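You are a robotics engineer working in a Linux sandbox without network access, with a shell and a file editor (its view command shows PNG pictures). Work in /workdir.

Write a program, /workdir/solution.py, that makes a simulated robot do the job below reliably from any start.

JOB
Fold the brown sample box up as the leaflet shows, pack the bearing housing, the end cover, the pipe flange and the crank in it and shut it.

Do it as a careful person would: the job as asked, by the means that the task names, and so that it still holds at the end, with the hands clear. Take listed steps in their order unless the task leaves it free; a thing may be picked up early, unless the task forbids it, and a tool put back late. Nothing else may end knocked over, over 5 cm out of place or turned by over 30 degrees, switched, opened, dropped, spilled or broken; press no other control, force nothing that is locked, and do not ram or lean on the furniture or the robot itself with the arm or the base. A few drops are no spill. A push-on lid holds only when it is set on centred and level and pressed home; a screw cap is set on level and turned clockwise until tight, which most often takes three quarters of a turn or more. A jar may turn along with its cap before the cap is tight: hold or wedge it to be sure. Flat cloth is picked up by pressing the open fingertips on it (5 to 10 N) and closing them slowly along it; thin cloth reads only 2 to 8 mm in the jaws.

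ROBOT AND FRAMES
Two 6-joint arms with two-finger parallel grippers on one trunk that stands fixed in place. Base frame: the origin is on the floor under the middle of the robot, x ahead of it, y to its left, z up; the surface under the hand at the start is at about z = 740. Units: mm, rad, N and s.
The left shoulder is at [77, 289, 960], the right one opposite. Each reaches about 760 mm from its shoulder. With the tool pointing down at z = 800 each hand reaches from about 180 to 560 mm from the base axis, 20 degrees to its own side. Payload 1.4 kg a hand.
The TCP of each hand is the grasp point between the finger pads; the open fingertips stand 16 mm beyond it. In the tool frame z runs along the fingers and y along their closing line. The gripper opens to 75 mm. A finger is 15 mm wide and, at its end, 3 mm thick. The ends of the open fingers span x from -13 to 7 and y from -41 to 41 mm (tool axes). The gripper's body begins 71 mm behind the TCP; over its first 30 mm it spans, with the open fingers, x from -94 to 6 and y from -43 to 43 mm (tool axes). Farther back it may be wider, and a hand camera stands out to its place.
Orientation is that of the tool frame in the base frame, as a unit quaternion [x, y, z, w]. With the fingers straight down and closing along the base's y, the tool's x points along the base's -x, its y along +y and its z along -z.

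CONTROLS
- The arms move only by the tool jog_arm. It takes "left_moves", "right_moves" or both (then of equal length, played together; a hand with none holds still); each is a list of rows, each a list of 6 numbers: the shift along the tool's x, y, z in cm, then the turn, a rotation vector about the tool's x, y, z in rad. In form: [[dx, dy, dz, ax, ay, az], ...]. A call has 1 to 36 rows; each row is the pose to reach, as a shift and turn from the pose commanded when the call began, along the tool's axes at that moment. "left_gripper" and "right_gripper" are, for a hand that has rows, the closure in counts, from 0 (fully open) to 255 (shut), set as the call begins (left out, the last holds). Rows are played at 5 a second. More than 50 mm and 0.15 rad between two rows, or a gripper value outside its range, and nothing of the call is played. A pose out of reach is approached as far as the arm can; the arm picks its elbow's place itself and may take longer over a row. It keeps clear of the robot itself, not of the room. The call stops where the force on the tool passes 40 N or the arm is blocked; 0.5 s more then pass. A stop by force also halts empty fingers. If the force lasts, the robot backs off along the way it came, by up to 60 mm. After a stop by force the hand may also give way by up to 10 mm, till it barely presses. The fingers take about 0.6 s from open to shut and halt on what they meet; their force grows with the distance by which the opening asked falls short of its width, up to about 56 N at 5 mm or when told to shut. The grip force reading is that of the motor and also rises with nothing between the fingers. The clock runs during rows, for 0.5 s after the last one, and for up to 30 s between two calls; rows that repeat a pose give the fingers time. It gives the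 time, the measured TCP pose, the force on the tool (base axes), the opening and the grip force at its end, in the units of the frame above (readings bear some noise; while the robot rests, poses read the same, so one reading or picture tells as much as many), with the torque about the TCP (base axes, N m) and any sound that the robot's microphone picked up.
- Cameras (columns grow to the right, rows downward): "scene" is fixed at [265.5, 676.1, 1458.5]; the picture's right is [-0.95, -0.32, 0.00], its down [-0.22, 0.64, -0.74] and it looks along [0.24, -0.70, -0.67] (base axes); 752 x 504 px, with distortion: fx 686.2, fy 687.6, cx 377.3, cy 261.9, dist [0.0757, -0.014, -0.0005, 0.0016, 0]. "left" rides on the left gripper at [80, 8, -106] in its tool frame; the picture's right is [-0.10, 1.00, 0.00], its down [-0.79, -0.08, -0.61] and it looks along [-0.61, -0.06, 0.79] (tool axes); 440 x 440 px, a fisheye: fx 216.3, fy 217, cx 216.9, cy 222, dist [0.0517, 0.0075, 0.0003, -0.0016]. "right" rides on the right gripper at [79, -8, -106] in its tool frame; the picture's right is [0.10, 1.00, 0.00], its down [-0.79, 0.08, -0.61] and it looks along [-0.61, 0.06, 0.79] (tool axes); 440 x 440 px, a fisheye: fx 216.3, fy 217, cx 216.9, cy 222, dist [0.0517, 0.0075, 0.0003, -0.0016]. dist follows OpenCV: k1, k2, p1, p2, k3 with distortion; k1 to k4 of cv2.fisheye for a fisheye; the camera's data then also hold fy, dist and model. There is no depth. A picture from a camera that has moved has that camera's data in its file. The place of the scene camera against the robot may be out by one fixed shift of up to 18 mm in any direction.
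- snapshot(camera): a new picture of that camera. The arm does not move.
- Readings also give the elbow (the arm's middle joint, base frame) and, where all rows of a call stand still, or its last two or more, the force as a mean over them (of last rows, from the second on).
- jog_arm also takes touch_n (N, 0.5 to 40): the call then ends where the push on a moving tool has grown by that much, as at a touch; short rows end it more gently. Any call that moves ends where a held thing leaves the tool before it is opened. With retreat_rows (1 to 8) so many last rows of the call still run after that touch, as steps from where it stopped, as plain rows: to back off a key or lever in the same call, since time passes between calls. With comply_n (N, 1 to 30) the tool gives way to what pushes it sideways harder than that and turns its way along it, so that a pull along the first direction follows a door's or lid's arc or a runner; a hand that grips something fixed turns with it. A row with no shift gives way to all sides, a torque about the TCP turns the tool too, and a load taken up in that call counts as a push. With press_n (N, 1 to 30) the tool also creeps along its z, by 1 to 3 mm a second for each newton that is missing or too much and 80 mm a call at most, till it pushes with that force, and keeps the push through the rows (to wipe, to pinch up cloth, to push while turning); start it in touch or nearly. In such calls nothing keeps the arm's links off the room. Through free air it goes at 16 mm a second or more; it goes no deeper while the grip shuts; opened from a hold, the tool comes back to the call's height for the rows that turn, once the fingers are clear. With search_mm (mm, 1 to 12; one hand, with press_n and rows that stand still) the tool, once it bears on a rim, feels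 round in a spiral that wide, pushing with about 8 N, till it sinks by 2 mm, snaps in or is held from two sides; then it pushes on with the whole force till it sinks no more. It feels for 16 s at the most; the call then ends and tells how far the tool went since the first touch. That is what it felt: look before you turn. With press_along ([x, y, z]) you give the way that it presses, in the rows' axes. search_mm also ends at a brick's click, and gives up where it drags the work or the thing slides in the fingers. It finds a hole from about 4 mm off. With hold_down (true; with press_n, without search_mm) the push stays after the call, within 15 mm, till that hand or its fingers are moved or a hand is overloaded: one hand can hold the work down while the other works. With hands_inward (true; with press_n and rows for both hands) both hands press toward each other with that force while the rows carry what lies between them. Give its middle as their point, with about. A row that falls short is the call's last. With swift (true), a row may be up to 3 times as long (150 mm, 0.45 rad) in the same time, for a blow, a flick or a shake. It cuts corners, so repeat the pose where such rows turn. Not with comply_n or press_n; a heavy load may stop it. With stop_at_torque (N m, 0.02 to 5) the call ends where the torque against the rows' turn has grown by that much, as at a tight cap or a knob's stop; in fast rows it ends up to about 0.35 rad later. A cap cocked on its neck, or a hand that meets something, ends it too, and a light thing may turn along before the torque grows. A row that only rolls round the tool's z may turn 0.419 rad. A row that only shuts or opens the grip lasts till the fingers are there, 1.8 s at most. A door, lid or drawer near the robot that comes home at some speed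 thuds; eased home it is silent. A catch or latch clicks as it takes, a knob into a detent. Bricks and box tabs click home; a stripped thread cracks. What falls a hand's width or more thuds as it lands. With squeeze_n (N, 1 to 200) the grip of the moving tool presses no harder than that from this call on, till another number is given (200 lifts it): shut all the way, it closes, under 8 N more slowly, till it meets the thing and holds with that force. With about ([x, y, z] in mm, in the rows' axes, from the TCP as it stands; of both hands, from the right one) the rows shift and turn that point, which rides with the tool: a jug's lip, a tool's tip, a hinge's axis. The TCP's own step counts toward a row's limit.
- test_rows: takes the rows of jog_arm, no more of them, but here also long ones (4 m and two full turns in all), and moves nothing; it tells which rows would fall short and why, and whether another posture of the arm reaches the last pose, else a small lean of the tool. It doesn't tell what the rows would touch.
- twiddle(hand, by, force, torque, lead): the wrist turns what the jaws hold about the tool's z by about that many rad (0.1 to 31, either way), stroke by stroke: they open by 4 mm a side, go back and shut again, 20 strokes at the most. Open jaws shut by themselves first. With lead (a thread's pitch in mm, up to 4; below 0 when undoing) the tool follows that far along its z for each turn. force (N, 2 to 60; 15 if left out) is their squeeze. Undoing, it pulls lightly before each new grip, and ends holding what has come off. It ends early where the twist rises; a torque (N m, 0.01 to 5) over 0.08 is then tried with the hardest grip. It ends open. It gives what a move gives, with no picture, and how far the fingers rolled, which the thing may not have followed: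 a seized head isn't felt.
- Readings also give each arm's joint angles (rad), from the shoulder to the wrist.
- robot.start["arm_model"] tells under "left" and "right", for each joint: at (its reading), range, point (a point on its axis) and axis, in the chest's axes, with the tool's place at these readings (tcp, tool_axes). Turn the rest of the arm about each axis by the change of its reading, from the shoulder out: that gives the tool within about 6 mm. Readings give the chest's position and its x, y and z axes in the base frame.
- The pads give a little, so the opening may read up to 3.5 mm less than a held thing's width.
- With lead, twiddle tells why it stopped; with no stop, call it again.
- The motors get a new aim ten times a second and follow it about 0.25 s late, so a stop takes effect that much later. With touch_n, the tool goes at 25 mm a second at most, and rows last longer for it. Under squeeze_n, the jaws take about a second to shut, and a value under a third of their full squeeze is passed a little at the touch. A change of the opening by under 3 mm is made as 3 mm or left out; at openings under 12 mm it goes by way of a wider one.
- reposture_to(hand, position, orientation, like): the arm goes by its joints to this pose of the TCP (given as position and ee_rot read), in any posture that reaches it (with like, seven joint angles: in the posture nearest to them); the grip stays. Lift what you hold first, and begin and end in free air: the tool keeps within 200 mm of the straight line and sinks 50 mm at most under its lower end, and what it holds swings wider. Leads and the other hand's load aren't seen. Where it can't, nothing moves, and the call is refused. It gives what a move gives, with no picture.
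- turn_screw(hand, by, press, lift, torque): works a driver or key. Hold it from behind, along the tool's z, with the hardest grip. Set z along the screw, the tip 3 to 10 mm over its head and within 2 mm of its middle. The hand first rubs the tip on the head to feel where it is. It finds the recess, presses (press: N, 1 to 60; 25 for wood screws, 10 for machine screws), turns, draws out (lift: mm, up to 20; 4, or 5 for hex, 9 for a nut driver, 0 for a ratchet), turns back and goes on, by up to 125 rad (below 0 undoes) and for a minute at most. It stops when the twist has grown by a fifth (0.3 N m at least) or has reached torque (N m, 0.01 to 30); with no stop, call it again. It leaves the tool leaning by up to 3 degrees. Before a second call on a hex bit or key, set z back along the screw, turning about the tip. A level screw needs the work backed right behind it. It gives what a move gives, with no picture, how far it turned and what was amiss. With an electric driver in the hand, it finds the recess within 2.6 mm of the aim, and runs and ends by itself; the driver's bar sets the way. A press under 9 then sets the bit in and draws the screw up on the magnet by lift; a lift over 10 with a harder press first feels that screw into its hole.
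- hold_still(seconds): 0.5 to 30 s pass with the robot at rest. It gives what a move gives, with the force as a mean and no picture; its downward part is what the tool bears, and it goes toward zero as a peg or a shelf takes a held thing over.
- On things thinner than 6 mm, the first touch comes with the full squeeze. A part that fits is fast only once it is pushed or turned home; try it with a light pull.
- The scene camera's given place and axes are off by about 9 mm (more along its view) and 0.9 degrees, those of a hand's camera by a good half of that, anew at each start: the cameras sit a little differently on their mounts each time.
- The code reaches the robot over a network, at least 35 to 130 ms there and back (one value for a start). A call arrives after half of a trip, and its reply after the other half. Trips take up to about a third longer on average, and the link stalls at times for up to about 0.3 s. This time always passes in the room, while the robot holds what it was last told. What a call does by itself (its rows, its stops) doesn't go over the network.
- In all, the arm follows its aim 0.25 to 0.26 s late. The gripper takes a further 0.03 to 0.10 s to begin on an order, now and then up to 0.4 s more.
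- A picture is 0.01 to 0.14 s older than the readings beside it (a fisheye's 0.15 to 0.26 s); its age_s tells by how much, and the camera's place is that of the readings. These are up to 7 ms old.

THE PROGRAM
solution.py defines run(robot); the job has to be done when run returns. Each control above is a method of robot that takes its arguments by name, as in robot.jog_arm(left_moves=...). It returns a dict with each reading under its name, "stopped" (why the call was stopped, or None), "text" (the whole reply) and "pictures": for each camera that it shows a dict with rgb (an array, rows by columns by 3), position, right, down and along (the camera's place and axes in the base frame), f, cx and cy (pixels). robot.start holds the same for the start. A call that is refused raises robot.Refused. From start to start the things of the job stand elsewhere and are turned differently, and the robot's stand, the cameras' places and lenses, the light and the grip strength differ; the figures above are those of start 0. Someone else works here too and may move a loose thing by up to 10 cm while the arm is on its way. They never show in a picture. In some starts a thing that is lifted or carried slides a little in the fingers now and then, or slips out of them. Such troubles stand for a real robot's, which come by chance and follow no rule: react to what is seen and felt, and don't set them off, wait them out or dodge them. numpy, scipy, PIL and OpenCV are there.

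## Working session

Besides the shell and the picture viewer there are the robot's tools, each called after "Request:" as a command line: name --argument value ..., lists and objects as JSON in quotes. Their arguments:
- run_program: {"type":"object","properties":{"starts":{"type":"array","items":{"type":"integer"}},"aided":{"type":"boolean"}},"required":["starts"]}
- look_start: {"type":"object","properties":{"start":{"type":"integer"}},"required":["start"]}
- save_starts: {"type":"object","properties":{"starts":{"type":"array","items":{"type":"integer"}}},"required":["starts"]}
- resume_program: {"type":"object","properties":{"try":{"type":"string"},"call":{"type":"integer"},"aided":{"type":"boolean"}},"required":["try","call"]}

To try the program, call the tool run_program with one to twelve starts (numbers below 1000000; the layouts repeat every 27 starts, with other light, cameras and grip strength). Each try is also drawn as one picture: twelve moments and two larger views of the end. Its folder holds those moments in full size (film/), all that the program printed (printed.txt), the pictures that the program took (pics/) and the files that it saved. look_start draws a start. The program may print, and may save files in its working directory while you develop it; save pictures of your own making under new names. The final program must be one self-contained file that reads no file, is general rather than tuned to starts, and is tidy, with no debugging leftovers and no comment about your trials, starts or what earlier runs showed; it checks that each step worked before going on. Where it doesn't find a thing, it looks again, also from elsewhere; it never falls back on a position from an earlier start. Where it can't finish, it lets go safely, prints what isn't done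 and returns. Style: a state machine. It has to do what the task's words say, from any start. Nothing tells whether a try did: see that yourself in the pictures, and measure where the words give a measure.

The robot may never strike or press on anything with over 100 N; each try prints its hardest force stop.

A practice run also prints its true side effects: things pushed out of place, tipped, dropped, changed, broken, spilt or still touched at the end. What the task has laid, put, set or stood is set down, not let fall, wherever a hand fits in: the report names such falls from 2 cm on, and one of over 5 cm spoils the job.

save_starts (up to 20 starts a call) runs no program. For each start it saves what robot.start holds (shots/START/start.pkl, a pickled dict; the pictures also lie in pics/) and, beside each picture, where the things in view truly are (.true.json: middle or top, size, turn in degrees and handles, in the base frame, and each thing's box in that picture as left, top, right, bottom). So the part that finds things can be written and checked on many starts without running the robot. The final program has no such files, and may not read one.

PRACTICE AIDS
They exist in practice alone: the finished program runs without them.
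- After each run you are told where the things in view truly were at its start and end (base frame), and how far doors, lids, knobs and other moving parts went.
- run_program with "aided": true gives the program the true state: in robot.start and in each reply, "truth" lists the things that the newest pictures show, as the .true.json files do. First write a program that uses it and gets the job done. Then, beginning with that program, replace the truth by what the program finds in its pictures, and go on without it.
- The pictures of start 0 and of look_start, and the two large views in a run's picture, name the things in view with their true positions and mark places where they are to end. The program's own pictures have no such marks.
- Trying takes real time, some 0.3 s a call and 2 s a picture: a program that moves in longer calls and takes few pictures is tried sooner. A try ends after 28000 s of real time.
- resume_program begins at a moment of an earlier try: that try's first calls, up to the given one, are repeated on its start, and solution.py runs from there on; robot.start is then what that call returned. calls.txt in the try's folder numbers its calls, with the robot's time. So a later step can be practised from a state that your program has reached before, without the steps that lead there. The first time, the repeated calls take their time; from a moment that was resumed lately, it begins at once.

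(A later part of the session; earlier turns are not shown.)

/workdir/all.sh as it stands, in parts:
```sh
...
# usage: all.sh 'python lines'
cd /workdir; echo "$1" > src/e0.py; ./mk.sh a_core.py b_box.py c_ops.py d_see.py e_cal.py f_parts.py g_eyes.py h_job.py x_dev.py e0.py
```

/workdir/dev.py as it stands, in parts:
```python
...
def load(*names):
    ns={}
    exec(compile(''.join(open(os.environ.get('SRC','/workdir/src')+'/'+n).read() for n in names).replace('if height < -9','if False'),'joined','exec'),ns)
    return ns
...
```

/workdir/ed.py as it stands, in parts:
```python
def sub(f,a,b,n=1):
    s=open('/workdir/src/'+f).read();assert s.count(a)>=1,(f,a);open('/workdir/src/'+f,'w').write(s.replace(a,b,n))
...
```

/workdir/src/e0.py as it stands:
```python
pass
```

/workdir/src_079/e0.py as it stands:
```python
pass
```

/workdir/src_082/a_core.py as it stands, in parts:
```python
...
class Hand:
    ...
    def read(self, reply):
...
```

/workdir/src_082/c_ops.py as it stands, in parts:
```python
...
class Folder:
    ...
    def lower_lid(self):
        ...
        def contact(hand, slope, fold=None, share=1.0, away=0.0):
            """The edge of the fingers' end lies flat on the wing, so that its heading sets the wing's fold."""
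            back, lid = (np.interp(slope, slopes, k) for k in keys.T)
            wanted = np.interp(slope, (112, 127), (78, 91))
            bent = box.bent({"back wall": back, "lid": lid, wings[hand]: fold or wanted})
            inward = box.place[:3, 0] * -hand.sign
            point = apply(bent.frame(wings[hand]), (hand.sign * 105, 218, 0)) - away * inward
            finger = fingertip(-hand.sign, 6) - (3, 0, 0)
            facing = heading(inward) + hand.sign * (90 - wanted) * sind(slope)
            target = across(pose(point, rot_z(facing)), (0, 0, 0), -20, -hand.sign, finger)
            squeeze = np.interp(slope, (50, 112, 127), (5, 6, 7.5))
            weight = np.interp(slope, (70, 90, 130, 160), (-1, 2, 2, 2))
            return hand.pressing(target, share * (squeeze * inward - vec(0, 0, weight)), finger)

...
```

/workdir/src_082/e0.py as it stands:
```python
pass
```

```bash
cd /workdir && cat src/d_see.py src/e_cal.py
```

```text
# ---------------------------------------------------------------- seeing the box

NAMES = list(PANELS)
CELL = 4.0                                          # of the map that pictures are laid out on
MAP_X, MAP_Y = np.meshgrid(np.arange(0, 960, CELL), np.arange(-640, 640, CELL))


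def sample(image, pixels):
    pixels = np.asarray(pixels, np.float32)
    rows = pixels.reshape(len(pixels), -1, 2)
    return cv2.remap(image, rows, None, cv2.INTER_LINEAR, borderMode=cv2.BORDER_REPLICATE).reshape(pixels.shape[:-1])


def border_points(outline, spacing):
    """Points along a polygon's sides, with the outward normal at each."""
    points, normals = [], []
    winding = np.sign(cv2.contourArea(np.float32(outline), oriented=True))
    for a, b in zip(outline, np.roll(outline, -1, axis=0)):
        length = np.linalg.norm(b - a)
        if length > 9:
            way = (b - a) / length
            for s in np.linspace(3, length - 3, max(2, int(length / spacing))):
                points.append(a + s * way)
                normals.append(winding * vec(way[1], -way[0]))
    return np.array(points), np.array(normals)


def blank_raster():
    """Which panel lies at each half millimetre of the flat blank."""
    raster = np.full((1000, 600), -1, np.int16)
    for index, panel in enumerate(PANELS.values()):
        cv2.fillPoly(raster, [np.int32((panel.outline + RASTER_ORIGIN) * 2)], index)
    return raster


RASTER_ORIGIN = vec(150, 180)
RASTER = blank_raster()
BORDERS = {name: border_points(panel.outline, 5.0) for name, panel in PANELS.items()}


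class View:
    """A picture from a hand's camera, taken with the fingers shut."""

    def __init__(self, picture, hand):
        self.hand, self.q, self.travel = hand, hand.q.copy(), hand.travel.copy()
        axes = orthonormal(np.transpose([picture["right"], picture["down"], picture["along"]]))
        self.seat = inverse(hand.reading) @ pose(picture["position"], axes)
        self.focal, self.centre = vec(picture["f"], picture["fy"]), vec(picture["cx"], picture["cy"])
        self.bearings = np.linspace(0, 1.4, 300)
        self.radii = self.bearings * np.polyval([*picture["dist"][::-1], 1], self.bearings ** 2)
        rgb = cv2.GaussianBlur(np.float32(picture["rgb"]), (0, 0), 0.7)
        self.valid = self.clear_pixels(rgb.shape[:2])
        red, blue = rgb[..., 0], rgb[..., 2]
        grey = np.percentile(((red + 1) / (blue + 1))[self.valid > 0], 20)
        self.brown = red - grey * blue
        self.card = np.clip((self.brown / (red + grey * blue + 15) - 0.08) / 0.1, 0, 1)
        self.light = np.log(rgb.mean(axis=2) + 8)
        self.settle()

    def settle(self):
        """Puts the camera where the arm's calibration has it."""
        hand = self.hand
        self.camera = hand.true_pose(self.q + hand.backlash * self.travel) @ hand.mount @ self.seat

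    def clear_pixels(self, shape):
        """One where neither the gripper nor the lens's rim is in the way."""
        valid = cv2.circle(np.zeros(shape, np.float32), (shape[1] // 2, shape[0] // 2), 233, 1, -1)
        corners = [(x, side * y, z) for side in (1, -1) for x, y, z in ((10, 7, 19), (8, 31, -62), (-60, 45, -62))]
        hull = np.int32(self.project(corners, self.seat))
        cv2.fillConvexPoly(valid, cv2.convexHull(hull), 0)
        valid[hull[1, 1] + 16:] = valid[0] = valid[:, 0] = valid[:, -1] = 0
        return valid

    def project(self, points, camera=None):
        local = apply(inverse(self.camera if camera is None else camera), points)
        off_axis = np.linalg.norm(local[..., :2], axis=-1) + 1e-9
        radius = np.interp(np.arctan2(off_axis, local[..., 2]), self.bearings, self.radii)
        return local[..., :2] * (radius / off_axis)[..., None] * self.focal + self.centre

    def rays(self, pixels):
        flat = (pixels - self.centre) / self.focal
        radius = np.linalg.norm(flat, axis=-1, keepdims=True) + 1e-9
        bearing = np.interp(radius, self.radii, self.bearings)
        return np.concatenate([flat / radius * np.sin(bearing), np.cos(bearing)], axis=-1) @ self.camera[:3, :3].T

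    def mapped(self, image, height=0.0):
        """An image of this view laid out on the map, as if all of it were that high above the table."""
        return sample(image, self.project(np.dstack([MAP_X, MAP_Y, np.full_like(MAP_X, TABLE + height)])))


def ranges(frame, index, eye, rays):
    """How far each ray goes before it meets one panel."""
    local = inverse(frame)
    eye, rays = apply(local, eye), rays @ local[:3, :3].T
    reach = (CARD * (eye[2] > CARD / 2) - eye[2]) / (rays[:, 2] + 1e-12)
    cells = np.clip((eye[:2] + reach[:, None] * rays[:, :2] + RASTER_ORIGIN) * 2, 0, (599, 999)).astype(int)
    return np.where((RASTER[cells[:, 1], cells[:, 0]] == index) & (reach > 0), reach, np.inf)


def nearest(reaches):
    """The panel that each ray meets first, or -1."""
    return np.where(np.isfinite(reaches.min(axis=0)), reaches.argmin(axis=0), -1)


def cast(frames, eye, rays):
    return np.array([ranges(frame, index, eye, rays) for index, frame in enumerate(frames)])


def locate(box, views, turns, reach):
    """Turns and shifts the box to where it covers most of the brown and least of the rest."""
    maps = [view.mapped((2 * view.card - 1) * view.valid) for view in views]
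    half = 90
    near = np.hypot(MAP_X - box.place[0, 3], MAP_Y - box.place[1, 3]) <= reach
    found = []
    for angle in turns:
        turned = Box(box.place @ pose(rotation=rot_z(angle)), box.angles)
        corners = [turned.corners(name) for name in PANELS]
        score = 0
        for view, brown in zip(views, maps):
            eye, shadow = view.camera[:3, 3], np.zeros((2 * half + 1, 2 * half + 1), np.float32)
            for points in corners:
                fallen = eye + (points - eye) * (eye[2] - TABLE) / np.maximum(eye[2] - points[:, 2:], 30)
                cv2.fillPoly(shadow, [np.int32(((fallen - box.place[:3, 3])[:, :2] / CELL + half) * 8)], 1, shift=3)
            score = score + cv2.filter2D(brown, -1, shadow, borderType=cv2.BORDER_CONSTANT)
        best = np.unravel_index(np.where(near, score, -np.inf).argmax(), near.shape)
        found.append((score[best], pose((MAP_X[best], MAP_Y[best], TABLE), turned.place[:3, :3])))
    return Box(max(found, key=lambda entry: entry[0])[1], box.angles)


class Shading:
    """Tells how badly a box explains what is brown in the pictures and how that is shaded."""

    def __init__(self, box, views):
        self.views, self.cache = [], {}
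        for view in views:
            pixels = np.argwhere(view.valid[::2, ::2] > 0)[:, ::-1] * 2
            rays, eye = view.rays(pixels), view.camera[:3, 3]
            low, high = (apply(inverse(box.place), eye + rays * (TABLE + z - eye[2]) / rays[:, 2:]) for z in (0, 100))
            near = (rays[:, 2] < 0) & np.any([np.all(np.abs(p[:, :2] - (0, 65)) < (165, 255), axis=1)
                                              for p in (low, high)], axis=0)
            column, row = pixels[near].T
            self.views.append((eye, rays[near], view.card[row, column], view.light[row, column]))

    def cost(self, box):
        for index, name in enumerate(NAMES):
            frame = box.frame(name)
            if index not in self.cache or not np.array_equal(frame, self.cache[index][0]):
                self.cache[index] = frame, [ranges(frame, index, eye, rays) for eye, rays, _, _ in self.views]
        total = 0.0
        for i, (_, _, card, light) in enumerate(self.views):
            label = nearest(np.array([self.cache[index][1][i] for index in range(len(NAMES))])) + 1
            mean = np.bincount(label, card * light) / (np.bincount(label, card) + 1e-6)
            uneven = np.minimum(((light - mean[label]) / 0.35) ** 2, 0.8)
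            total += np.where(label > 0, 1 - card + 0.3 * card * uneven, card).sum()
        return total

    def scan(self, box, name, angles):
        return min((box.bent({name: angle}) for angle in angles), key=self.cost)


def match_edges(box, view, window):
    """Looks for the box's edges within so many pixels of where they are expected.

    Returns the panel, the point and the plane that it is seen in for each match, and how many were expected."""
    eye, frames = view.camera[:3, 3], [box.frame(name) for name in NAMES]
    owner, points, outward, faces = [], [], [], []
    for index, (frame, (flat, normals)) in enumerate(zip(frames, BORDERS.values())):
        inner = apply(inverse(frame), eye)[2] > CARD / 2
        owner += [index] * len(flat)
        points.append(apply(frame, np.insert(flat, 2, CARD * inner, axis=1)))
        outward.append(normals @ frame[:3, :2].T)
        faces.append(frame[:3, 2] * (1 if inner else -1))
    owner, points, outward, faces = np.array(owner), np.vstack(points), np.vstack(outward), np.array(faces)
    tangents, pixels = np.cross(faces[owner], outward), view.project(points)
    normals = unit(view.project(points + tangents) - pixels + 1e-9)[:, ::-1] * (1, -1)
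    normals *= np.sign(((view.project(points + outward) - pixels) * normals).sum(axis=1))[:, None]
    inside, beyond = (cast(frames, eye, view.rays(pixels + s * normals)) for s in (-3, 3))
    behind = nearest(beyond)
    open_air = behind < 0
    stands_out = (((faces[owner] * faces[behind]).sum(axis=1) < 0.85)
                  & (beyond.min(axis=0) > np.linalg.norm(points - eye, axis=1) - 8))
    cut_shows = open_air & (((eye - points) * outward).sum(axis=1) > 0)
    points = points - CARD * faces[owner] * cut_shows[:, None]
    pixels, steps = view.project(points), np.arange(-window - 3, window + 3.1, 0.5)
    lines = pixels[:, None] + steps[:, None] * normals[:, None]
    usable = (nearest(inside) == owner) & (open_air | stands_out) & (sample(view.valid, lines).min(axis=1) > 0.99)
    if not usable.any():
        return owner[usable], points[usable], points[usable], 0
    owner, points, tangents, pixels, normals, lines, open_air, behind = (
        v[usable] for v in (owner, points, tangents, pixels, normals, lines, open_air, behind))
    brown, light, card = (sample(image, lines) for image in (view.brown, view.light, view.card))
    darker, lit = light[:, 4:-8] - light[:, 8:-4], (faces[owner, 2] - faces[behind, 2])[:, None]
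    crease = np.where(np.abs(lit) > 0.35, darker * np.sign(lit), np.abs(darker)) / 0.07 * card[:, 12:] * card[:, :-12]
    outline = (brown[:, 4:-8] - brown[:, 8:-4]) / 4 * card[:, :-12] * (card[:, 12:] < 0.5)
    strength = np.where(open_air[:, None], outline, crease)
    rows, best = np.arange(len(owner)), (strength * (1 - 0.4 * (steps[6:-6] / window) ** 2)).argmax(axis=1)
    best = np.clip(best, 1, strength.shape[1] - 2)
    before, peak, after = (strength[rows, best + k] for k in (-1, 0, 1))
    offset = steps[6 + best] + 0.25 * np.clip((after - before) / np.maximum(2 * peak - before - after, 1e-6), -2, 2)
    planes = unit(np.cross(view.rays(pixels + offset[:, None] * normals), tangents))
    found = peak > 1
    return owner[found], points[found], planes[found], len(owner)


def align(box, views, doubts, wobble, windows):
    """Fits the box's place, the creases in doubt (by so many degrees) and the cameras to the edges seen.

    Wobble is how far (mm, degrees) a camera may be off. Returns the box and the share of edges that fit."""
    names = list(doubts)
    spread = np.r_[20, 20, 10, list(doubts.values()), np.tile(np.repeat(wobble, 3), len(views))]
    prior, moved, share = np.diag(spread ** -2.0), np.zeros(len(spread)), 0.0
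    carried = np.array([[name in lineage(panel) for name in names] for panel in NAMES], float)
    for window in windows:
        slopes, errors, expected = [], [], 0
        for i, view in enumerate(views):
            owner, points, planes, count = match_edges(box, view, window)
            sight = points - view.camera[:3, 3]
            planes = planes * view.focal[0] / np.linalg.norm(sight, axis=1, keepdims=True)
            slope = np.zeros((len(points), len(spread)))
            slope[:, :2] = planes[:, :2]
            slope[:, 2] = np.radians(np.cross(points - box.place[:3, 3], planes)[:, 2])
            for k, name in enumerate(names):
                hinge = box.hinge(name)
                slope[:, 3 + k] = np.radians(np.cross(points - hinge[:3, 3], planes) @ hinge[:3, 1]) * carried[owner, k]
            first = 3 + len(names) + 6 * i
            slope[:, first:first + 6] = -np.c_[planes, np.radians(np.cross(sight, planes))]
            slopes.append(slope)
            errors.append((planes * sight).sum(axis=1))
            expected += count
        slopes, errors, step = np.vstack(slopes), np.concatenate(errors), np.zeros(len(spread))
        for scale in np.geomspace(window, window / 5, 6):
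            weighted = slopes.T * 0.3 / (1 + ((errors + slopes @ step) / scale) ** 2) ** 2
            step = -np.linalg.solve(weighted @ slopes + prior, weighted @ errors + prior @ moved)
        moved += step
        share = (np.abs(errors + slopes @ step) < 1.5).sum() / max(expected, 100)
        box = Box(pose(box.place[:3, 3] + (*step[:2], 0), rot_z(step[2]) @ box.place[:3, :3]),
                  box.angles | {name: box.angles[name] + step[3 + k] for k, name in enumerate(names)})
        for view, change in zip(views, step[3 + len(names):].reshape(-1, 6)):
            view.camera = pose(view.camera[:3, 3] + change[:3], exp_rot(np.radians(change[3:])) @ view.camera[:3, :3])
    return box, share


def measure(box, hoped, views, wide):
    """The box in these views, and the share of its edges that fit. A wide search also finds it far from its place."""
    guesses = [box.bent(hoped), box] if hoped else [box]
    rough = locate(guesses[0], views, *((range(-90, 91, 6), 300) if wide else (range(-8, 9, 4), 60)))
    placed = []
    for guess in guesses + [rough]:
        for view in views:
            view.settle()
        placed.append((*align(guess, views, {}, WOBBLE, (10, 6, 4)), [view.camera for view in views]))
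    best, _, cameras = max(placed, key=lambda entry: entry[1])
    for view, camera in zip(views, cameras):
        view.camera = camera
    shading, scanned = Shading(best, views), []
    most = {name: max(angle + (8 if "ear" in name else 20), 45, box.angles[name]) for name, angle in hoped.items()}
    for guess in guesses:
        guess = Box(best.place, guess.angles)
        for name in hoped:
            guess = shading.scan(guess, name, np.arange(-60 if "ear" in name else 0, most[name], 5))
        for name in hoped:
            guess = shading.scan(guess, name, np.minimum(guess.angles[name] + np.arange(-10, 11, 2), most[name]))
        scanned.append(guess)
    best = min(scanned, key=shading.cost)
    doubts = {name: 3.0 for name in ("left side", "right side") if best.angles[name]} | dict.fromkeys(hoped, 8.0)
    return align(best, views, doubts, WOBBLE, (5, 4, 3, 3))


def free_depth(views):
    """The x at which something white, such as the leaflet, begins beyond the box."""
    white, seen = np.zeros_like(MAP_X), np.zeros_like(MAP_X)
    lane = (np.abs(MAP_Y) < 280) & (MAP_X > 480)
    for view in views:
        valid, light = view.mapped(view.valid) > 0.99, view.mapped(view.light)
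        table = valid & (view.mapped(view.card) < 0.5) & (np.abs(MAP_Y) < 400) & (np.abs(MAP_X - 450) < 110)
        if table.sum() > 500:
            white += valid & (light > np.median(light[table]) + 0.4) & (view.mapped(view.card) < 0.5)
            seen += valid
    solid = ndimage.binary_opening(lane & (white > 0.6 * seen) & (seen > 1), np.ones((15, 5)))
    return float(MAP_X[solid].min(initial=800))


# ---------------------------------------------------------------- calibration

# Fingertips (x, y, height), the camera's heading and the lean about x and y, for the left hand.
CALIBRATION_POSES = ((400, 150, 100, 120, 0, 0), (280, 200, 90, 70, -25, -15), (440, 60, 180, 80, -15, 0),
                     (320, 20, 70, 90, 25, -25), (350, 130, 80, 180, 20, 0), (440, 20, 150, 245, -25, 0),
                     (280, -10, 110, 210, -15, -25), (280, 200, 100, 215, -25, -15), (330, 170, 170, 170, 0, 0))
# How far off the joints' zeros, the camera's seat, the shoulder's place and the joints' play may be.
CALIBRATION_SPREAD = np.r_[[1.0] * 3, [4.0] * 3, [5.0] * 3, [0.7] * 3, [10.0] * 3, [0.3] * 6]


def calibrate(sightings, touches):
    """Sets the errors of both arms from their views of the flat blank and their touches on it.

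    A sighting is a view with its camera's pose in the blank's frame; a touch is a hand with its joint angles.
    Returns the blank's place and the largest misfit (mm) among most of the sightings."""
    hands = sorted({view.hand for view, _ in sightings}, key=lambda hand: hand.name)
    first, seen = sightings[0]
    guess = first.camera @ inverse(seen)

    def misfits(x):
        place = pose((*x[:2], TABLE), rot_z(x[2]))
        for hand, values in zip(hands, x[3:].reshape(len(hands), -1) * CALIBRATION_SPREAD):
            hand.offsets, hand.mount = np.radians(values[:6]), nudge(values[6:12])
            hand.shift, hand.backlash = values[12:15], np.radians(values[15:])
        errors = []
        for view, seen in sightings:
            view.settle()
            off = view.seat @ inverse(view.camera) @ place @ seen @ inverse(view.seat)
            errors.append(np.r_[off[:3, 3], 100 * log_rot(off[:3, :3])])
        return place, np.array(errors)

    def residuals(x):
        errors = misfits(x)[1]
        heights = [2 * (apply(hand.true_pose(q), TIP)[2] - TABLE - CARD + 0.5) for hand, q in touches]
        return np.r_[errors.ravel(), x[3:], heights]

    x = np.r_[guess[:2, 3], heading(guess[:, 0]), np.zeros(len(hands) * len(CALIBRATION_SPREAD))]
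    x = optimize.least_squares(residuals, x, loss="soft_l1", f_scale=3.0, ftol=1e-4).x
    place, errors = misfits(x)
    return place, np.percentile(np.linalg.norm(errors[:, :3], axis=1), 85)
```

```bash
cd /workdir && cat t_lid.py | head -30
```

```text
# t_lid.py RUN from to : finger tips in the true lid's frame
from dev import *
ns=load('a_core.py','b_box.py');globals().update({k:v for k,v in ns.items() if not k.startswith('__')})
np.set_printoptions(precision=1,suppress=True)
src=open('src/x_dev.py').read();exec(src[src.index('def tname'):src.index('def call(')]);exec(src[src.index('SHORT='):src.index('def save')])
d=glob.glob(f'runs/{sys.argv[1]}*')[0];a,b=int(sys.argv[2]),int(sys.argv[3])
L=pickle.load(open(d+'/log.pkl','rb'));S=pickle.load(open(d+'/states.pkl','rb'));base=min(S)
k=max(k for k in S if k<=a);s=S[k];truth=dict(s['truth']);gauge=s['extra'].get('gauge',np.eye(4))
f=lambda v:' '.join(f'{x:.0f}' for x in v);g=lambda v:' '.join(f'{x:.1f}' for x in v)
for n in range(k+1,min(b,len(L)+base)+1):
    l=L[n-base-1];fresh={tname(t['name']):t for t in l['r'].get('truth',[])};truth.update(fresh)
    if n<a or not fresh or l['name']=='snapshot': continue
    box=truebox(truth,fresh);box.place=gauge@box.place;A=box.angles
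    out=f"{n} t{l['r'].get('clock',0)-s['clock']:.0f} ({f(box.place[:2,3])} {heading(box.place[:,0]):.0f}) B{A['back wall']:.0f} L{A['lid']:.0f} W{A['right wing']:.0f}/{A['left wing']:.0f} FL{A['flap']:.0f}"
    for hn in SIDES:
        h=Hand(hn,s['start']);h.__dict__.update(s['hands'][hn]);h.q=l['q'][hn];h.sent_q=l['sent'][hn]
        t=inverse(box.frame('lid'))@h.pose;p=apply(t,TIP-(3,0,0));tb=inverse(box.place)@h.pose
        out+=f" | {f(p)} lean {np.degrees(np.arcsin(tb[0,2]))*-h.sign:.0f},{np.degrees(np.arcsin(tb[1,2])):.0f} hd {wrap(heading(tb[:,0])-90):.0f} F {g(box.place[:3,:3].T@h.push())}"
    print(out)
```

```bash
cd /workdir && sed -i 's/^ns=load(.a_core.py.,.b_box.py.);/ns=load("a_core.py","b_box.py");/; s/^d=glob.glob/FRICTION=np.array([0.5,0.8,0.8,0.1,0.1,0.1]);Hand.push=lambda self,point=TIP: np.linalg.lstsq(self.lever(self.q,point)\/FRICTION[:,None],STIFFNESS*(self.sent_q-self.q)\/FRICTION,rcond=None)[0]\nd=glob.glob/' t_lid.py && python3 t_lid.py 082_start229 695 728; echo; python3 t_lid.py 082_start233 651 684; echo; a=$(grep " shut #1" runs/082_start231/dbg.txt | cut -d' ' -f1); python3 t_lid.py 082_start231 $((a+1)) $((a+16))
```

```text
695 t3 (415 -2 91) B36 L0 W57/50 FL98 | 122 234 34 lean 20,-3 hd 7 F -0.7 0.3 -1.0 | -124 235 33 lean 20,-2 hd -7 F 1.3 0.1 -2.1
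696 t6 (415 -3 90) B35 L0 W78/77 FL98 | 96 218 14 lean 21,-3 hd 6 F -4.3 0.1 0.6 | -95 219 16 lean 22,-2 hd -7 F 4.7 -0.0 -1.5
697 t7 (414 -3 91) B45 L-0 W78/77 FL98 | 97 218 15 lean 20,-3 hd 8 F -4.2 -0.2 1.4 | -94 220 15 lean 21,-3 hd -8 F 3.6 -0.3 1.3
698 t8 (414 -3 91) B54 L2 W78/76 FL98 | 96 219 15 lean 21,-3 hd 10 F -4.4 -0.2 0.7 | -95 219 15 lean 21,-4 hd -10 F 4.0 -0.0 1.3
699 t9 (414 -3 91) B64 L3 W78/76 FL98 | 97 219 14 lean 21,-3 hd 10 F -4.4 -0.3 1.1 | -94 219 14 lean 20,-4 hd -11 F 4.4 -0.0 1.1
700 t11 (415 -3 91) B71 L6 W78/76 FL98 | 97 218 13 lean 20,-3 hd 11 F -4.4 -0.5 0.2 | -95 218 14 lean 20,-4 hd -12 F 4.4 -0.2 0.5
701 t12 (415 -3 91) B80 L9 W78/75 FL98 | 97 217 13 lean 20,-3 hd 11 F -4.5 -0.5 -1.2 | -94 216 12 lean 20,-4 hd -12 F 4.3 -0.3 -0.6
702 t13 (415 -3 91) B91 L9 W78/75 FL98 | 97 215 12 lean 20,-3 hd 11 F -4.6 -0.3 -0.8 | -94 216 12 lean 20,-4 hd -12 F 4.5 -0.1 -0.5
703 t14 (415 -3 91) B91 L20 W78/75 FL98 | 97 214 12 lean 20,-3 hd 10 F -5.0 -0.3 -1.0 | -94 214 12 lean 20,-3 hd -11 F 4.6 -0.2 -0.7
704 t15 (415 -3 91) B91 L32 W86/78 FL98 | 95 213 13 lean 20,0 hd 2 F -6.2 -0.3 -0.8 | -93 214 12 lean 20,-0 hd -2 F 6.1 -0.2 -1.0
705 t16 (415 -3 91) B91 L43 W90/83 FL98 | 94 212 13 lean 20,1 hd -1 F -6.5 -0.5 -0.7 | -92 213 13 lean 20,1 hd 1 F 6.5 -0.2 -0.8
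706 t18 (417 -3 91) B91 L45 W96/86 FL98 | 92 210 26 lean 20,2 hd -2 F -6.6 -0.7 -1.5 | -92 209 22 lean 20,1 hd -0 F 7.1 -0.8 -2.2
707 t19 (418 -2 92) B91 L45 W97/87 FL98 | 89 206 41 lean 21,2 hd -2 F -7.2 -0.7 -3.7 | -92 200 38 lean 20,1 hd -0 F 7.0 -1.0 -2.6
708 t20 (420 -3 91) B91 L45 W91/87 FL98 | 89 201 54 lean 22,0 hd -1 F -7.6 -0.5 -6.1 | -89 194 53 lean 21,1 hd 1 F 7.2 -1.0 -4.1
709 t22 (422 -3 91) B91 L45 W57/51 FL98 | 111 229 21 lean 20,0 hd -0 F 0.6 0.1 1.8 | -111 228 21 lean 20,1 hd -0 F -0.5 -0.2 1.5
710 t24 (422 -3 91) B91 L20 W57/51 FL98 | 174 252 -2 lean -0,0 hd -8 F 0.1 -0.1 0.3 | -175 251 -4 lean 0,-0 hd 7 F 0.1 0.1 0.3
711 t25 (422 -3 91) B91 L20 W57/51 FL98 | 173 252 -2 lean 0,0 hd -8 F 0.2 -0.2 0.2 | -174 250 -4 lean 0,0 hd 7 F -0.1 -0.0 0.7
714 t31 (422 -3 91) B44 L20 W57/51 FL98 | 121 247 23 lean 19,-4 hd 11 F -0.3 0.2 -0.3 | -123 247 24 lean 20,-4 hd -10 F 0.6 -0.0 -0.9
715 t33 (422 -4 91) B45 L19 W77/77 FL98 | 97 220 14 lean 21,-4 hd 11 F -4.3 0.1 0.7 | -95 221 16 lean 21,-4 hd -10 F 4.6 0.3 -0.6
716 t34 (421 -4 91) B53 L19 W78/77 FL98 | 97 221 14 lean 20,-4 hd 11 F -4.8 -0.3 0.4 | -94 221 17 lean 21,-4 hd -10 F 4.5 -0.2 0.5
717 t36 (421 -4 91) B57 L24 W78/77 FL98 | 97 220 13 lean 20,-4 hd 12 F -4.4 -0.2 0.5 | -95 221 16 lean 20,-4 hd -11 F 4.3 -0.0 0.3
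718 t37 (421 -4 91) B62 L29 W77/77 FL98 | 97 220 13 lean 20,-4 hd 12 F -4.1 -0.3 0.3 | -94 220 15 lean 20,-4 hd -12 F 4.2 -0.1 -0.1
719 t38 (421 -4 91) B69 L31 W77/76 FL98 | 97 219 12 lean 20,-4 hd 12 F -4.3 -0.2 -0.1 | -94 220 14 lean 20,-4 hd -12 F 4.2 0.1 0.1
720 t39 (421 -4 91) B76 L33 W77/76 FL98 | 97 219 12 lean 20,-3 hd 12 F -4.6 -0.2 -0.3 | -95 218 14 lean 20,-3 hd -11 F 4.5 0.1 -0.4
721 t40 (421 -4 91) B76 L37 W78/78 FL98 | 97 219 23 lean 20,-3 hd 10 F -5.0 0.2 -0.5 | -93 219 26 lean 20,-3 hd -8 F 4.8 0.3 0.1
722 t42 (421 -4 91) B76 L39 W85/84 FL98 | 95 218 35 lean 20,-1 hd 2 F -6.0 0.2 -0.6 | -92 218 38 lean 20,-1 hd -2 F 6.0 0.4 -0.2
723 t43 (421 -4 91) B76 L42 W89/88 FL98 | 94 216 46 lean 20,-0 hd -0 F -6.6 0.1 -1.0 | -91 216 48 lean 20,-0 hd 1 F 6.5 0.6 -0.3
724 t44 (421 -4 91) B76 L45 W92/89 FL98 | 94 211 53 lean 20,0 hd -1 F -6.7 -0.3 -1.4 | -91 212 55 lean 20,1 hd 1 F 6.8 0.0 -1.2
725 t45 (421 -3 91) B76 L46 W100/93 FL98 | 89 206 65 lean 21,0 hd -1 F -5.9 -0.2 -1.4 | -89 204 63 lean 20,1 hd 1 F 6.2 -0.4 -1.0
726 t46 (421 -4 91) B76 L53 W98/98 FL98 | 89 207 69 lean 22,-0 hd -1 F -5.9 0.2 -1.9 | -87 203 66 lean 21,1 hd 1 F 5.9 -0.1 -1.0
727 t47 (421 -4 91) B76 L59 W97/97 FL98 | 89 209 72 lean 22,-1 hd -1 F -6.4 0.2 -2.7 | -86 206 70 lean 21,-0 hd 1 F 6.2 0.0 -1.9
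728 t50 (421 -5 91) B76 L60 W87/90 FL98 | 113 241 32 lean 20,1 hd 0 F 0.6 -0.2 1.7 | -108 242 31 lean 20,1 hd 0 F -0.6 -0.1 1.3

651 t3 (420 -3 90) B35 L0 W56/50 FL99 | 123 233 37 lean 20,-3 hd 7 F -1.5 0.4 -2.9 | -120 236 35 lean 20,-3 hd -7 F 0.2 -0.0 -0.1
652 t6 (420 -3 90) B35 L0 W79/77 FL99 | 97 218 16 lean 21,-2 hd 6 F -4.5 0.0 0.1 | -94 220 17 lean 21,-3 hd -7 F 5.1 -0.0 -1.4
653 t7 (419 -3 90) B44 L-0 W79/77 FL99 | 97 219 16 lean 20,-3 hd 8 F -4.4 -0.4 1.5 | -95 220 18 lean 20,-3 hd -8 F 4.6 -0.3 0.5
654 t8 (420 -3 90) B53 L2 W79/77 FL99 | 97 220 16 lean 20,-3 hd 10 F -4.8 -0.4 0.5 | -96 221 16 lean 20,-3 hd -10 F 4.3 -0.4 1.1
655 t10 (420 -3 90) B62 L3 W79/76 FL99 | 97 220 17 lean 20,-3 hd 10 F -4.7 -0.4 0.9 | -95 221 16 lean 20,-4 hd -11 F 4.7 -0.4 0.9
656 t11 (420 -3 90) B69 L6 W79/76 FL99 | 97 220 17 lean 20,-3 hd 11 F -4.8 -0.6 -0.6 | -95 220 15 lean 20,-3 hd -12 F 4.8 -0.7 0.0
657 t12 (420 -3 90) B77 L10 W79/76 FL99 | 96 218 16 lean 20,-3 hd 11 F -4.8 -0.6 -1.7 | -95 218 15 lean 20,-3 hd -12 F 4.8 -0.6 -1.2
658 t14 (420 -3 90) B88 L10 W79/76 FL99 | 96 217 16 lean 20,-3 hd 11 F -5.1 -0.2 -1.7 | -95 217 15 lean 20,-4 hd -12 F 5.2 -0.4 -1.4
659 t15 (420 -3 90) B91 L18 W79/76 FL99 | 96 217 16 lean 20,-3 hd 11 F -5.4 -0.2 -2.0 | -95 215 14 lean 20,-4 hd -12 F 5.0 -0.2 -1.3
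660 t16 (421 -3 90) B91 L30 W87/84 FL99 | 93 215 16 lean 21,-0 hd 2 F -5.9 -0.1 -1.1 | -92 215 15 lean 20,-1 hd -2 F 6.1 -0.2 -0.8
661 t17 (421 -3 90) B91 L41 W90/87 FL99 | 92 215 17 lean 21,1 hd -1 F -6.4 -0.1 -1.1 | -92 214 16 lean 20,0 hd 0 F 6.5 -0.0 -0.7
662 t18 (422 -2 91) B91 L45 W96/88 FL99 | 90 211 27 lean 21,1 hd -2 F -6.5 -0.4 -1.6 | -91 211 21 lean 20,1 hd -0 F 7.1 -0.8 -2.4
663 t20 (424 -2 91) B91 L45 W98/88 FL99 | 87 208 40 lean 22,1 hd -2 F -6.8 -0.6 -3.7 | -92 202 36 lean 20,1 hd -0 F 7.3 -1.1 -3.2
664 t21 (424 -2 90) B91 L45 W90/87 FL99 | 86 202 56 lean 23,0 hd -1 F -7.0 -0.3 -5.2 | -89 196 51 lean 21,1 hd 1 F 7.5 -1.0 -4.7
665 t23 (427 -2 91) B91 L45 W56/50 FL99 | 110 229 23 lean 20,1 hd -1 F 0.7 -0.3 2.2 | -112 227 19 lean 19,0 hd -1 F -0.6 -0.1 2.0
666 t25 (427 -2 91) B91 L20 W56/50 FL99 | 173 254 1 lean 0,0 hd -9 F 0.1 -0.2 -0.3 | -176 250 -5 lean 0,-0 hd 7 F -0.1 0.1 0.5
667 t26 (427 -2 91) B91 L20 W56/50 FL99 | 172 254 1 lean 0,0 hd -9 F 0.2 -0.3 -0.3 | -176 250 -5 lean 0,0 hd 7 F -0.2 0.1 0.5
670 t32 (426 -2 91) B44 L20 W56/50 FL99 | 123 244 23 lean 19,-4 hd 10 F -0.4 0.2 -0.3 | -124 245 26 lean 20,-4 hd -11 F 1.7 0.1 -2.8
671 t35 (426 -2 91) B45 L19 W77/77 FL99 | 96 220 13 lean 21,-4 hd 11 F -5.0 -0.1 -0.3 | -95 220 15 lean 21,-4 hd -10 F 4.6 0.0 -0.1
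672 t36 (426 -2 91) B52 L20 W77/77 FL99 | 96 220 13 lean 20,-4 hd 11 F -4.5 -0.2 0.9 | -95 220 15 lean 20,-4 hd -11 F 4.8 -0.1 0.5
673 t37 (426 -2 91) B57 L24 W77/76 FL99 | 96 219 13 lean 20,-3 hd 12 F -4.5 -0.6 0.3 | -95 220 15 lean 20,-4 hd -12 F 4.4 -0.0 0.5
674 t39 (426 -2 91) B62 L28 W77/76 FL99 | 96 218 13 lean 20,-3 hd 12 F -4.2 -0.3 -0.4 | -95 218 14 lean 20,-4 hd -12 F 4.4 -0.1 -0.0
675 t40 (426 -2 91) B70 L30 W77/76 FL99 | 96 217 13 lean 20,-3 hd 12 F -4.3 -0.3 -0.1 | -95 218 15 lean 20,-4 hd -11 F 4.6 -0.1 -0.2
676 t41 (426 -2 91) B77 L32 W77/76 FL99 | 96 217 12 lean 20,-3 hd 11 F -4.6 -0.5 -0.1 | -95 217 14 lean 20,-3 hd -11 F 4.6 -0.3 0.0
677 t43 (426 -2 91) B77 L35 W78/78 FL99 | 95 218 26 lean 20,-3 hd 8 F -5.1 -0.1 -0.1 | -95 217 28 lean 20,-3 hd -8 F 5.0 0.1 -0.1
678 t44 (426 -2 91) B77 L37 W86/84 FL99 | 93 215 38 lean 20,-0 hd 1 F -5.9 -0.2 -0.2 | -93 215 40 lean 20,-1 hd -1 F 5.7 0.5 0.3
679 t45 (426 -2 91) B77 L42 W90/88 FL99 | 92 214 44 lean 20,0 hd -1 F -6.3 -0.0 -0.2 | -92 215 46 lean 20,0 hd 1 F 6.4 0.0 -0.6
680 t46 (426 -2 91) B77 L45 W92/88 FL99 | 92 212 50 lean 20,1 hd -1 F -6.7 -0.5 -1.7 | -91 214 48 lean 20,1 hd 1 F 7.1 -0.8 -2.4
681 t48 (427 -1 91) B77 L45 W100/89 FL99 | 88 205 61 lean 21,1 hd -1 F -6.3 -0.6 -2.2 | -92 206 58 lean 20,2 hd 1 F 7.3 -1.1 -3.2
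682 t49 (429 -3 91) B77 L49 W97/98 FL99 | 87 203 70 lean 22,0 hd -1 F -6.0 -0.3 -2.5 | -87 199 66 lean 21,1 hd 1 F 6.5 -0.8 -2.3
683 t50 (428 -3 91) B77 L57 W96/96 FL99 | 87 205 71 lean 22,-0 hd -1 F -5.9 -0.0 -2.4 | -86 203 68 lean 21,0 hd 1 F 6.4 -0.4 -2.3
684 t52 (428 -4 91) B77 L57 W87/89 FL99 | 111 240 34 lean 20,1 hd -0 F 0.7 -0.3 1.3 | -108 238 32 lean 20,1 hd 0 F -0.6 -0.1 1.4

693 t3 (423 -4 90) B35 L-0 W57/60 FL102 | 123 235 38 lean 20,-3 hd 7 F -2.1 0.2 -3.5 | -125 235 36 lean 20,-3 hd -7 F 2.1 0.3 -3.4
694 t6 (424 -5 90) B34 L-0 W82/78 FL102 | 97 219 16 lean 21,-2 hd 6 F -4.2 -0.1 0.3 | -96 221 15 lean 21,-3 hd -7 F 4.5 -0.0 0.7
695 t7 (423 -5 91) B44 L-0 W82/79 FL102 | 98 218 16 lean 21,-3 hd 8 F -3.6 -0.2 2.1 | -96 222 15 lean 21,-3 hd -9 F 4.7 -0.5 0.2
696 t8 (423 -5 90) B52 L2 W82/79 FL102 | 98 219 16 lean 20,-3 hd 10 F -4.4 -0.3 1.8 | -96 221 15 lean 21,-3 hd -10 F 4.1 -0.5 1.3
697 t9 (424 -5 90) B60 L3 W82/79 FL102 | 98 220 18 lean 20,-3 hd 11 F -4.9 -0.4 1.2 | -96 222 16 lean 20,-3 hd -11 F 5.1 -0.8 -0.0
698 t11 (424 -5 90) B67 L7 W82/78 FL102 | 98 220 18 lean 20,-3 hd 11 F -5.6 -0.7 -1.3 | -96 220 15 lean 20,-3 hd -11 F 4.8 -0.9 -0.9
699 t12 (424 -5 91) B77 L9 W80/78 FL102 | 99 216 17 lean 20,-3 hd 11 F -5.1 -0.4 -1.6 | -96 217 14 lean 20,-3 hd -12 F 4.8 -0.8 -1.5
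700 t13 (424 -5 91) B88 L10 W80/78 FL102 | 99 216 17 lean 20,-4 hd 11 F -5.5 -0.1 -1.9 | -96 215 13 lean 20,-3 hd -12 F 5.1 -0.6 -1.6
701 t14 (424 -5 91) B91 L18 W80/78 FL102 | 98 216 16 lean 20,-3 hd 10 F -6.0 -0.3 -2.3 | -96 214 13 lean 20,-3 hd -11 F 5.4 -0.4 -1.8
702 t15 (424 -5 91) B91 L30 W89/86 FL102 | 95 215 17 lean 20,-0 hd 2 F -6.8 -0.1 -1.6 | -94 213 14 lean 20,-0 hd -2 F 6.3 -0.2 -1.5
703 t17 (424 -5 91) B91 L40 W93/90 FL102 | 95 216 18 lean 20,0 hd -1 F -7.3 -0.1 -2.1 | -93 212 15 lean 20,1 hd 1 F 6.8 -0.3 -1.4
704 t18 (424 -5 91) B91 L53 W94/92 FL102 | 94 216 17 lean 20,0 hd -1 F -7.1 0.0 -1.7 | -92 212 15 lean 20,0 hd 1 F 6.7 -0.2 -1.3
705 t19 (423 -5 90) B91 L64 W95/92 FL102 | 94 217 16 lean 20,0 hd -1 F -7.1 -0.0 -1.6 | -92 213 15 lean 20,0 hd 1 F 6.6 -0.1 -1.1
706 t20 (423 -5 90) B91 L76 W95/93 FL102 | 94 216 16 lean 20,0 hd -1 F -7.0 -0.1 -1.1 | -92 213 14 lean 20,1 hd 1 F 6.7 -0.2 -1.4
707 t22 (423 -5 90) B91 L76 W87/89 FL102 | 113 228 -40 lean 19,1 hd -0 F 0.1 -0.2 1.3 | -110 226 -40 lean 20,0 hd 0 F -0.7 0.0 1.8
708 t24 (423 -5 90) B91 L76 W87/89 FL102 | 176 195 -112 lean 0,-0 hd -8 F -0.0 0.1 0.5 | -172 191 -111 lean 0,0 hd 8 F -0.2 -0.1 1.1
```

```bash
cd /workdir && cat > t_wing.py <<'EOF'
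import sys,glob,pickle,re
import numpy as np
def tname(n): return n.replace('brown sample box','').replace('lid wing','wing').replace('lid flap','flap').strip() or 'box'
for d in sorted(sum([glob.glob(f'runs/{r}*') for r in sys.argv[1:]],[])):
    try: txt=open(d+'/dbg.txt').read()
    except: continue
    m=re.search(r'(\d+) t=\d+ shut #1',txt)
    if not m: continue
    L=pickle.load(open(d+'/log.pkl','rb'));S=pickle.load(open(d+'/states.pkl','rb'));base=min(S);a=int(m[1]);T=dict(S[a]['truth'])
    if 'lid' not in T: continue
    g=lambda n:T[n]['now'] if n in T else np.nan
    out=f"{d[5:]:14s} S{g('right side'):.0f}/{g('left side'):.0f} rest {g('right wing'):.0f}/{g('left wing'):.0f} |"
    for n in range(a+1,min(a+17,len(L)+base)):
        T.update({tname(t['name']):t for t in L[n-base-1]['r'].get('truth',[])})
        if n>a+8 and n<a+15: out+=f" L{g('lid'):.0f}:{g('right wing'):.0f}/{g('left wing'):.0f}"
    print(out,txt.count('lower_lid'))
EOF
python3 t_wing.py 075 076 077 078 082
```

```text
075_start62    S90/92 rest 55/56 | L19:78/77 L31:87/85 L42:90/90 L53:91/90 L64:91/91 L75:92/93 1
076_start58    S90/92 rest 53/56 | L19:77/78 L31:84/85 L42:88/89 L53:89/90 L64:90/90 L75:91/91 1
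076_start61    S90/90 rest 52/50 | L16:79/78 L28:86/85 L39:90/90 L50:91/92 L61:92/92 L72:94/93 1
076_start68    S90/89 rest 60/54 | L15:89/78 L28:94/86 L40:100/90 L51:102/91 L63:102/91 L74:101/92 1
076_start71    S90/91 rest 52/53 | L18:77/77 L30:85/85 L41:90/89 L52:90/90 L63:90/90 L74:90/91 1
076_start72    S90/91 rest 54/53 | L18:78/78 L30:86/88 L41:91/90 L51:91/92 L63:92/93 L74:93/95 1
076_start74    S92/92 rest 54/52 | L18:78/78 L30:86/85 L41:89/89 L52:91/90 L63:91/90 L74:93/92 1
076_start75    S90/91 rest 53/54 | L17:78/76 L30:86/84 L40:90/88 L52:91/88 L63:92/89 L75:93/89 1
076_start76    S88/92 rest 50/56 | L17:76/79 L29:84/87 L40:89/92 L51:89/92 L62:90/94 L73:91/95 1
076_start77    S90/91 rest 59/52 | L18:79/76 L30:87/83 L41:91/88 L52:92/89 L64:93/89 L75:94/89 1
076_start79    S91/88 rest 53/55 | L19:77/77 L31:86/86 L42:90/89 L53:90/91 L63:90/91 L74:91/91 1
076_start80    S92/91 rest 56/55 | L17:78/79 L29:86/87 L40:90/92 L52:91/93 L63:92/94 L75:93/96 1
077_start100   S92/91 rest 54/58 | L20:76/77 L32:85/85 L43:89/88 L54:89/89 L66:89/89 L77:89/90 1
077_start102   S92/92 rest 54/57 | L19:78/77 L31:86/84 L42:90/88 L53:91/89 L64:91/90 L75:92/90 1
077_start73    S89/90 rest 49/55 | L20:73/75 L33:74/80 L43:77/85 L45:91/85 L56:94/93 L67:98/97 1
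077_start81    S90/90 rest 56/56 | L18:77/78 L29:85/86 L40:89/91 L51:90/92 L63:91/93 L75:92/95 1
077_start83    S92/91 rest 55/52 | L18:80/77 L30:88/85 L40:92/90 L52:93/90 L63:95/90 L74:96/91 1
077_start86    S91/91 rest 56/56 | L16:80/79 L28:88/87 L39:92/91 L50:93/92 L63:93/93 L74:95/93 1
077_start87    S90/92 rest 55/56 | L18:79/78 L30:86/85 L40:91/89 L52:92/90 L63:93/92 L75:94/92 1
077_start91    S90/91 rest 52/52 | L16:79/78 L28:87/86 L38:92/90 L49:93/91 L61:95/92 L72:96/94 1
077_start93    S91/88 rest 57/58 | L15:80/77 L28:88/84 L40:92/89 L51:94/89 L64:95/89 L75:95/91 1
077_start94    S91/90 rest 52/52 | L18:78/77 L30:85/85 L40:89/88 L52:91/89 L63:92/90 L73:93/90 1
077_start96    S90/92 rest 56/56 | L18:78/78 L30:85/86 L41:90/90 L52:91/91 L64:92/93 L75:93/94 1
077_start97    S90/90 rest 55/51 | L19:78/76 L32:86/84 L42:90/88 L53:91/88 L64:91/88 L75:93/88 1
078_start109   S90/92 rest 55/60 | L17:78/80 L30:85/88 L41:88/93 L52:89/94 L63:89/96 L74:91/97 1
078_start112   S90/92 rest 53/55 | L19:78/78 L31:85/86 L41:89/91 L52:89/91 L64:91/92 L74:91/94 1
078_start115   S90/90 rest 54/52 | L19:77/77 L31:85/85 L41:89/88 L52:90/88 L64:90/90 L75:90/91 1
078_start116   S90/91 rest 55/54 | L17:78/77 L29:86/85 L39:90/89 L51:92/90 L62:93/91 L74:93/92 1
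078_start117   S90/91 rest 55/52 | L17:79/77 L29:87/85 L40:91/88 L51:92/89 L63:94/90 L74:95/91 1
078_start124   S91/91 rest 58/52 | L10:79/76 L20:85/84 L34:89/86 L49:89/87 L67:90/88 L79:90/88 1
078_start91    S90/90 rest 50/54 | L17:77/79 L29:84/86 L40:88/92 L51:89/92 L62:90/94 L73:91/94 1
078_start97    S90/90 rest 57/56 | L18:79/78 L30:87/86 L41:91/90 L53:92/90 L63:93/91 L75:93/92 1
082_start223   S90/90 rest 52/51 | L18:77/77 L30:85/85 L40:89/89 L52:90/90 L63:90/90 L73:91/91 1
082_start226   S90/90 rest 51/54 | L18:78/77 L30:85/85 L40:90/89 L52:90/90 L63:91/91 L74:92/91 1
082_start228   S91/92 rest 58/62 | L17:79/78 L30:86/86 L40:90/90 L52:91/91 L64:92/93 L76:92/93 1
082_start229   S90/92 rest 57/50 | L20:78/75 L32:86/78 L43:90/83 L45:96/86 L45:97/87 L45:91/87 2
082_start230   S90/92 rest 56/55 | L18:79/78 L30:88/87 L41:92/90 L52:93/92 L64:93/93 L75:93/93 1
082_start231   S90/92 rest 57/60 | L18:80/78 L30:89/86 L40:93/90 L53:94/92 L64:95/92 L76:95/93 1
082_start232   S91/92 rest 56/57 | L19:78/78 L30:87/87 L41:90/91 L52:91/92 L63:93/93 L75:94/94 1
082_start233   S90/92 rest 56/50 | L18:79/76 L30:87/84 L41:90/87 L45:96/88 L45:98/88 L45:90/87 3
082_start234   S90/90 rest 53/58 | L16:78/80 L28:87/88 L38:91/92 L51:92/94 L63:94/94 L74:96/96 1
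082_start235   S92/90 rest 51/54 | L17:76/78 L29:85/86 L40:89/90 L51:89/91 L62:90/92 L73:91/93 1
082_start236   S90/92 rest 52/54 | L18:78/78 L30:86/86 L40:90/91 L52:91/91 L63:92/92 L75:93/93 1
082_start237   S91/92 rest 56/59 | L19:78/76 L32:86/84 L42:90/87 L45:95/89 L53:97/101 L62:96/100 1
```

```bash
cd /workdir && cat > /tmp/e.py <<'EOF'
from ed import *
sub('c_ops.py','wanted = np.interp(slope, (112, 127), (78, 91))','wanted = np.interp(slope, (112, 127), (78, 93))')
sub('c_ops.py','squeeze = np.interp(slope, (50, 112, 127), (5, 6, 7.5))','squeeze = np.interp(slope, (50, 112, 127), (5, 6.5, 9.5))')
EOF
PYTHONPATH=/workdir python3 /tmp/e.py && ./all.sh "MODE.update(resume=[('082_start229',694),('082_start233',650),('082_start237',$(grep ' shut #1' runs/082_start237/dbg.txt | cut -d' ' -f1)),('082_start228',$(grep ' shut #1' runs/082_start228/dbg.txt | cut -d' ' -f1))])" && cat src/e0.py
```

```text
MODE.update(resume=[('082_start229',694),('082_start233',650),('082_start237',783),('082_start228',732)])
```

Request:
resume_program --try "082_start229" --call 694 --aided true

```text
start 229: the program ran to its end; ended at 1212 s after 30 calls; force stops 0; side effects: none; picture: runs/083_start229/film.png
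truly, at the start (base frame, mm): brown sample box middle [493.0, 14.0, 741.0], turned 89.0 degrees; bearing housing middle [345.0, 174.0, 751.0], turned 175.0 degrees; brown sample box inside top [491.0, 14.0, 743.0], turned 89.0 degrees; end cover middle [538.0, 283.0, 751.0], turned -173.0 degrees; pipe flange middle [482.0, -321.0, 752.0], turned -158.0 degrees; crank middle [614.0, -226.0, 751.0], turned 138.0 degrees; brown sample box right lid wing middle [305.0, 124.0, 741.0], turned to 0.0 degrees (shut 90.0, open 0.0); brown sample box right back ear middle [399.0, 131.0, 741.0], turned to 0.0 degrees (shut 90.0, open 0.0); brown sample box lid middle [305.0, 17.0, 741.0], turned to -0.0 degrees (shut 90.0, open 0.0); brown sample box back wall middle [396.0, 16.0, 741.0], turned to -0.0 degrees (shut 90.0, open 0.0); brown sample box lid flap middle [219.0, 19.0, 741.0], turned to -0.0 degrees (shut 90.0, open 0.0); brown sample box right side middle [495.0, 130.0, 741.0], turned to 0.0 degrees (shut 90.0, open 0.0); brown sample box left lid wing middle [301.0, -89.0, 741.0], turned to 0.0 degrees (shut 90.0, open 0.0); brown sample box left back ear middle [395.0, -100.0, 741.0], turned to 0.0 degrees (shut 90.0, open 0.0); brown sample box right front ear middle [592.0, 128.0, 741.0], turned to 0.0 degrees (shut 90.0, open 0.0); brown sample box left side middle [490.0, -102.0, 741.0], turned to 0.0 degrees (shut 90.0, open 0.0)
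truly, at the end (base frame, mm): brown sample box inside top [410.0, -6.0, 743.0], turned 90.0 degrees; brown sample box left side middle [412.0, -102.0, 761.0], turned to 91.2 degrees (shut 90.0, open 0.0); brown sample box right side middle [411.0, 91.0, 761.0], turned to 90.1 degrees (shut 90.0, open 0.0); brown sample box right lid wing middle [408.0, 87.0, 762.0], turned to 87.2 degrees (shut 90.0, open 0.0); brown sample box back wall middle [335.0, -6.0, 761.0], turned to 90.6 degrees (shut 90.0, open 0.0); brown sample box lid middle [407.0, -6.0, 777.0], turned to 92.2 degrees (shut 90.0, open 0.0); brown sample box wall top middle [485.0, -5.0, 781.0], turned to 80.9 degrees (shut 90.0, open 0.0); brown sample box inner wall middle [481.0, -5.0, 762.0], turned to 97.9 degrees (shut 90.0, open 0.0); brown sample box front wall middle [489.0, -5.0, 761.0], turned to 89.3 degrees (shut 90.0, open 0.0)
truly, parts that move: brown sample box right lid wing turns from 90 (shut) to 0 (open) degrees: 0 at the start, 0 to 101.1 on the way, 87.2 at the end; brown sample box right back ear turns from 90 (shut) to 0 (open) degrees: 0 at the start, -77 to 148 on the way, 90 at the end; brown sample box lid turns from 90 (shut) to 0 (open) degrees: -0 at the start, -0.9 to 92.2 on the way, 92.2 at the end; brown sample box back wall turns from 90 (shut) to 0 (open) degrees: -0 at the start, -0.3 to 90.7 on the way, 90.6 at the end; brown sample box lid flap turns from 90 (shut) to 0 (open) degrees: -0 at the start, -0 to 172 on the way, 98.3 at the end; brown sample box right side turns from 90 (shut) to 0 (open) degrees: 0 at the start, 0 to 160.1 on the way, 90.1 at the end; brown sample box left lid wing turns from 90 (shut) to 0 (open) degrees: 0 at the start, 0 to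 91.1 on the way, 87.3 at the end; brown sample box left back ear turns from 90 (shut) to 0 (open) degrees: 0 at the start, -78.9 to 155.1 on the way, 90 at the end
```

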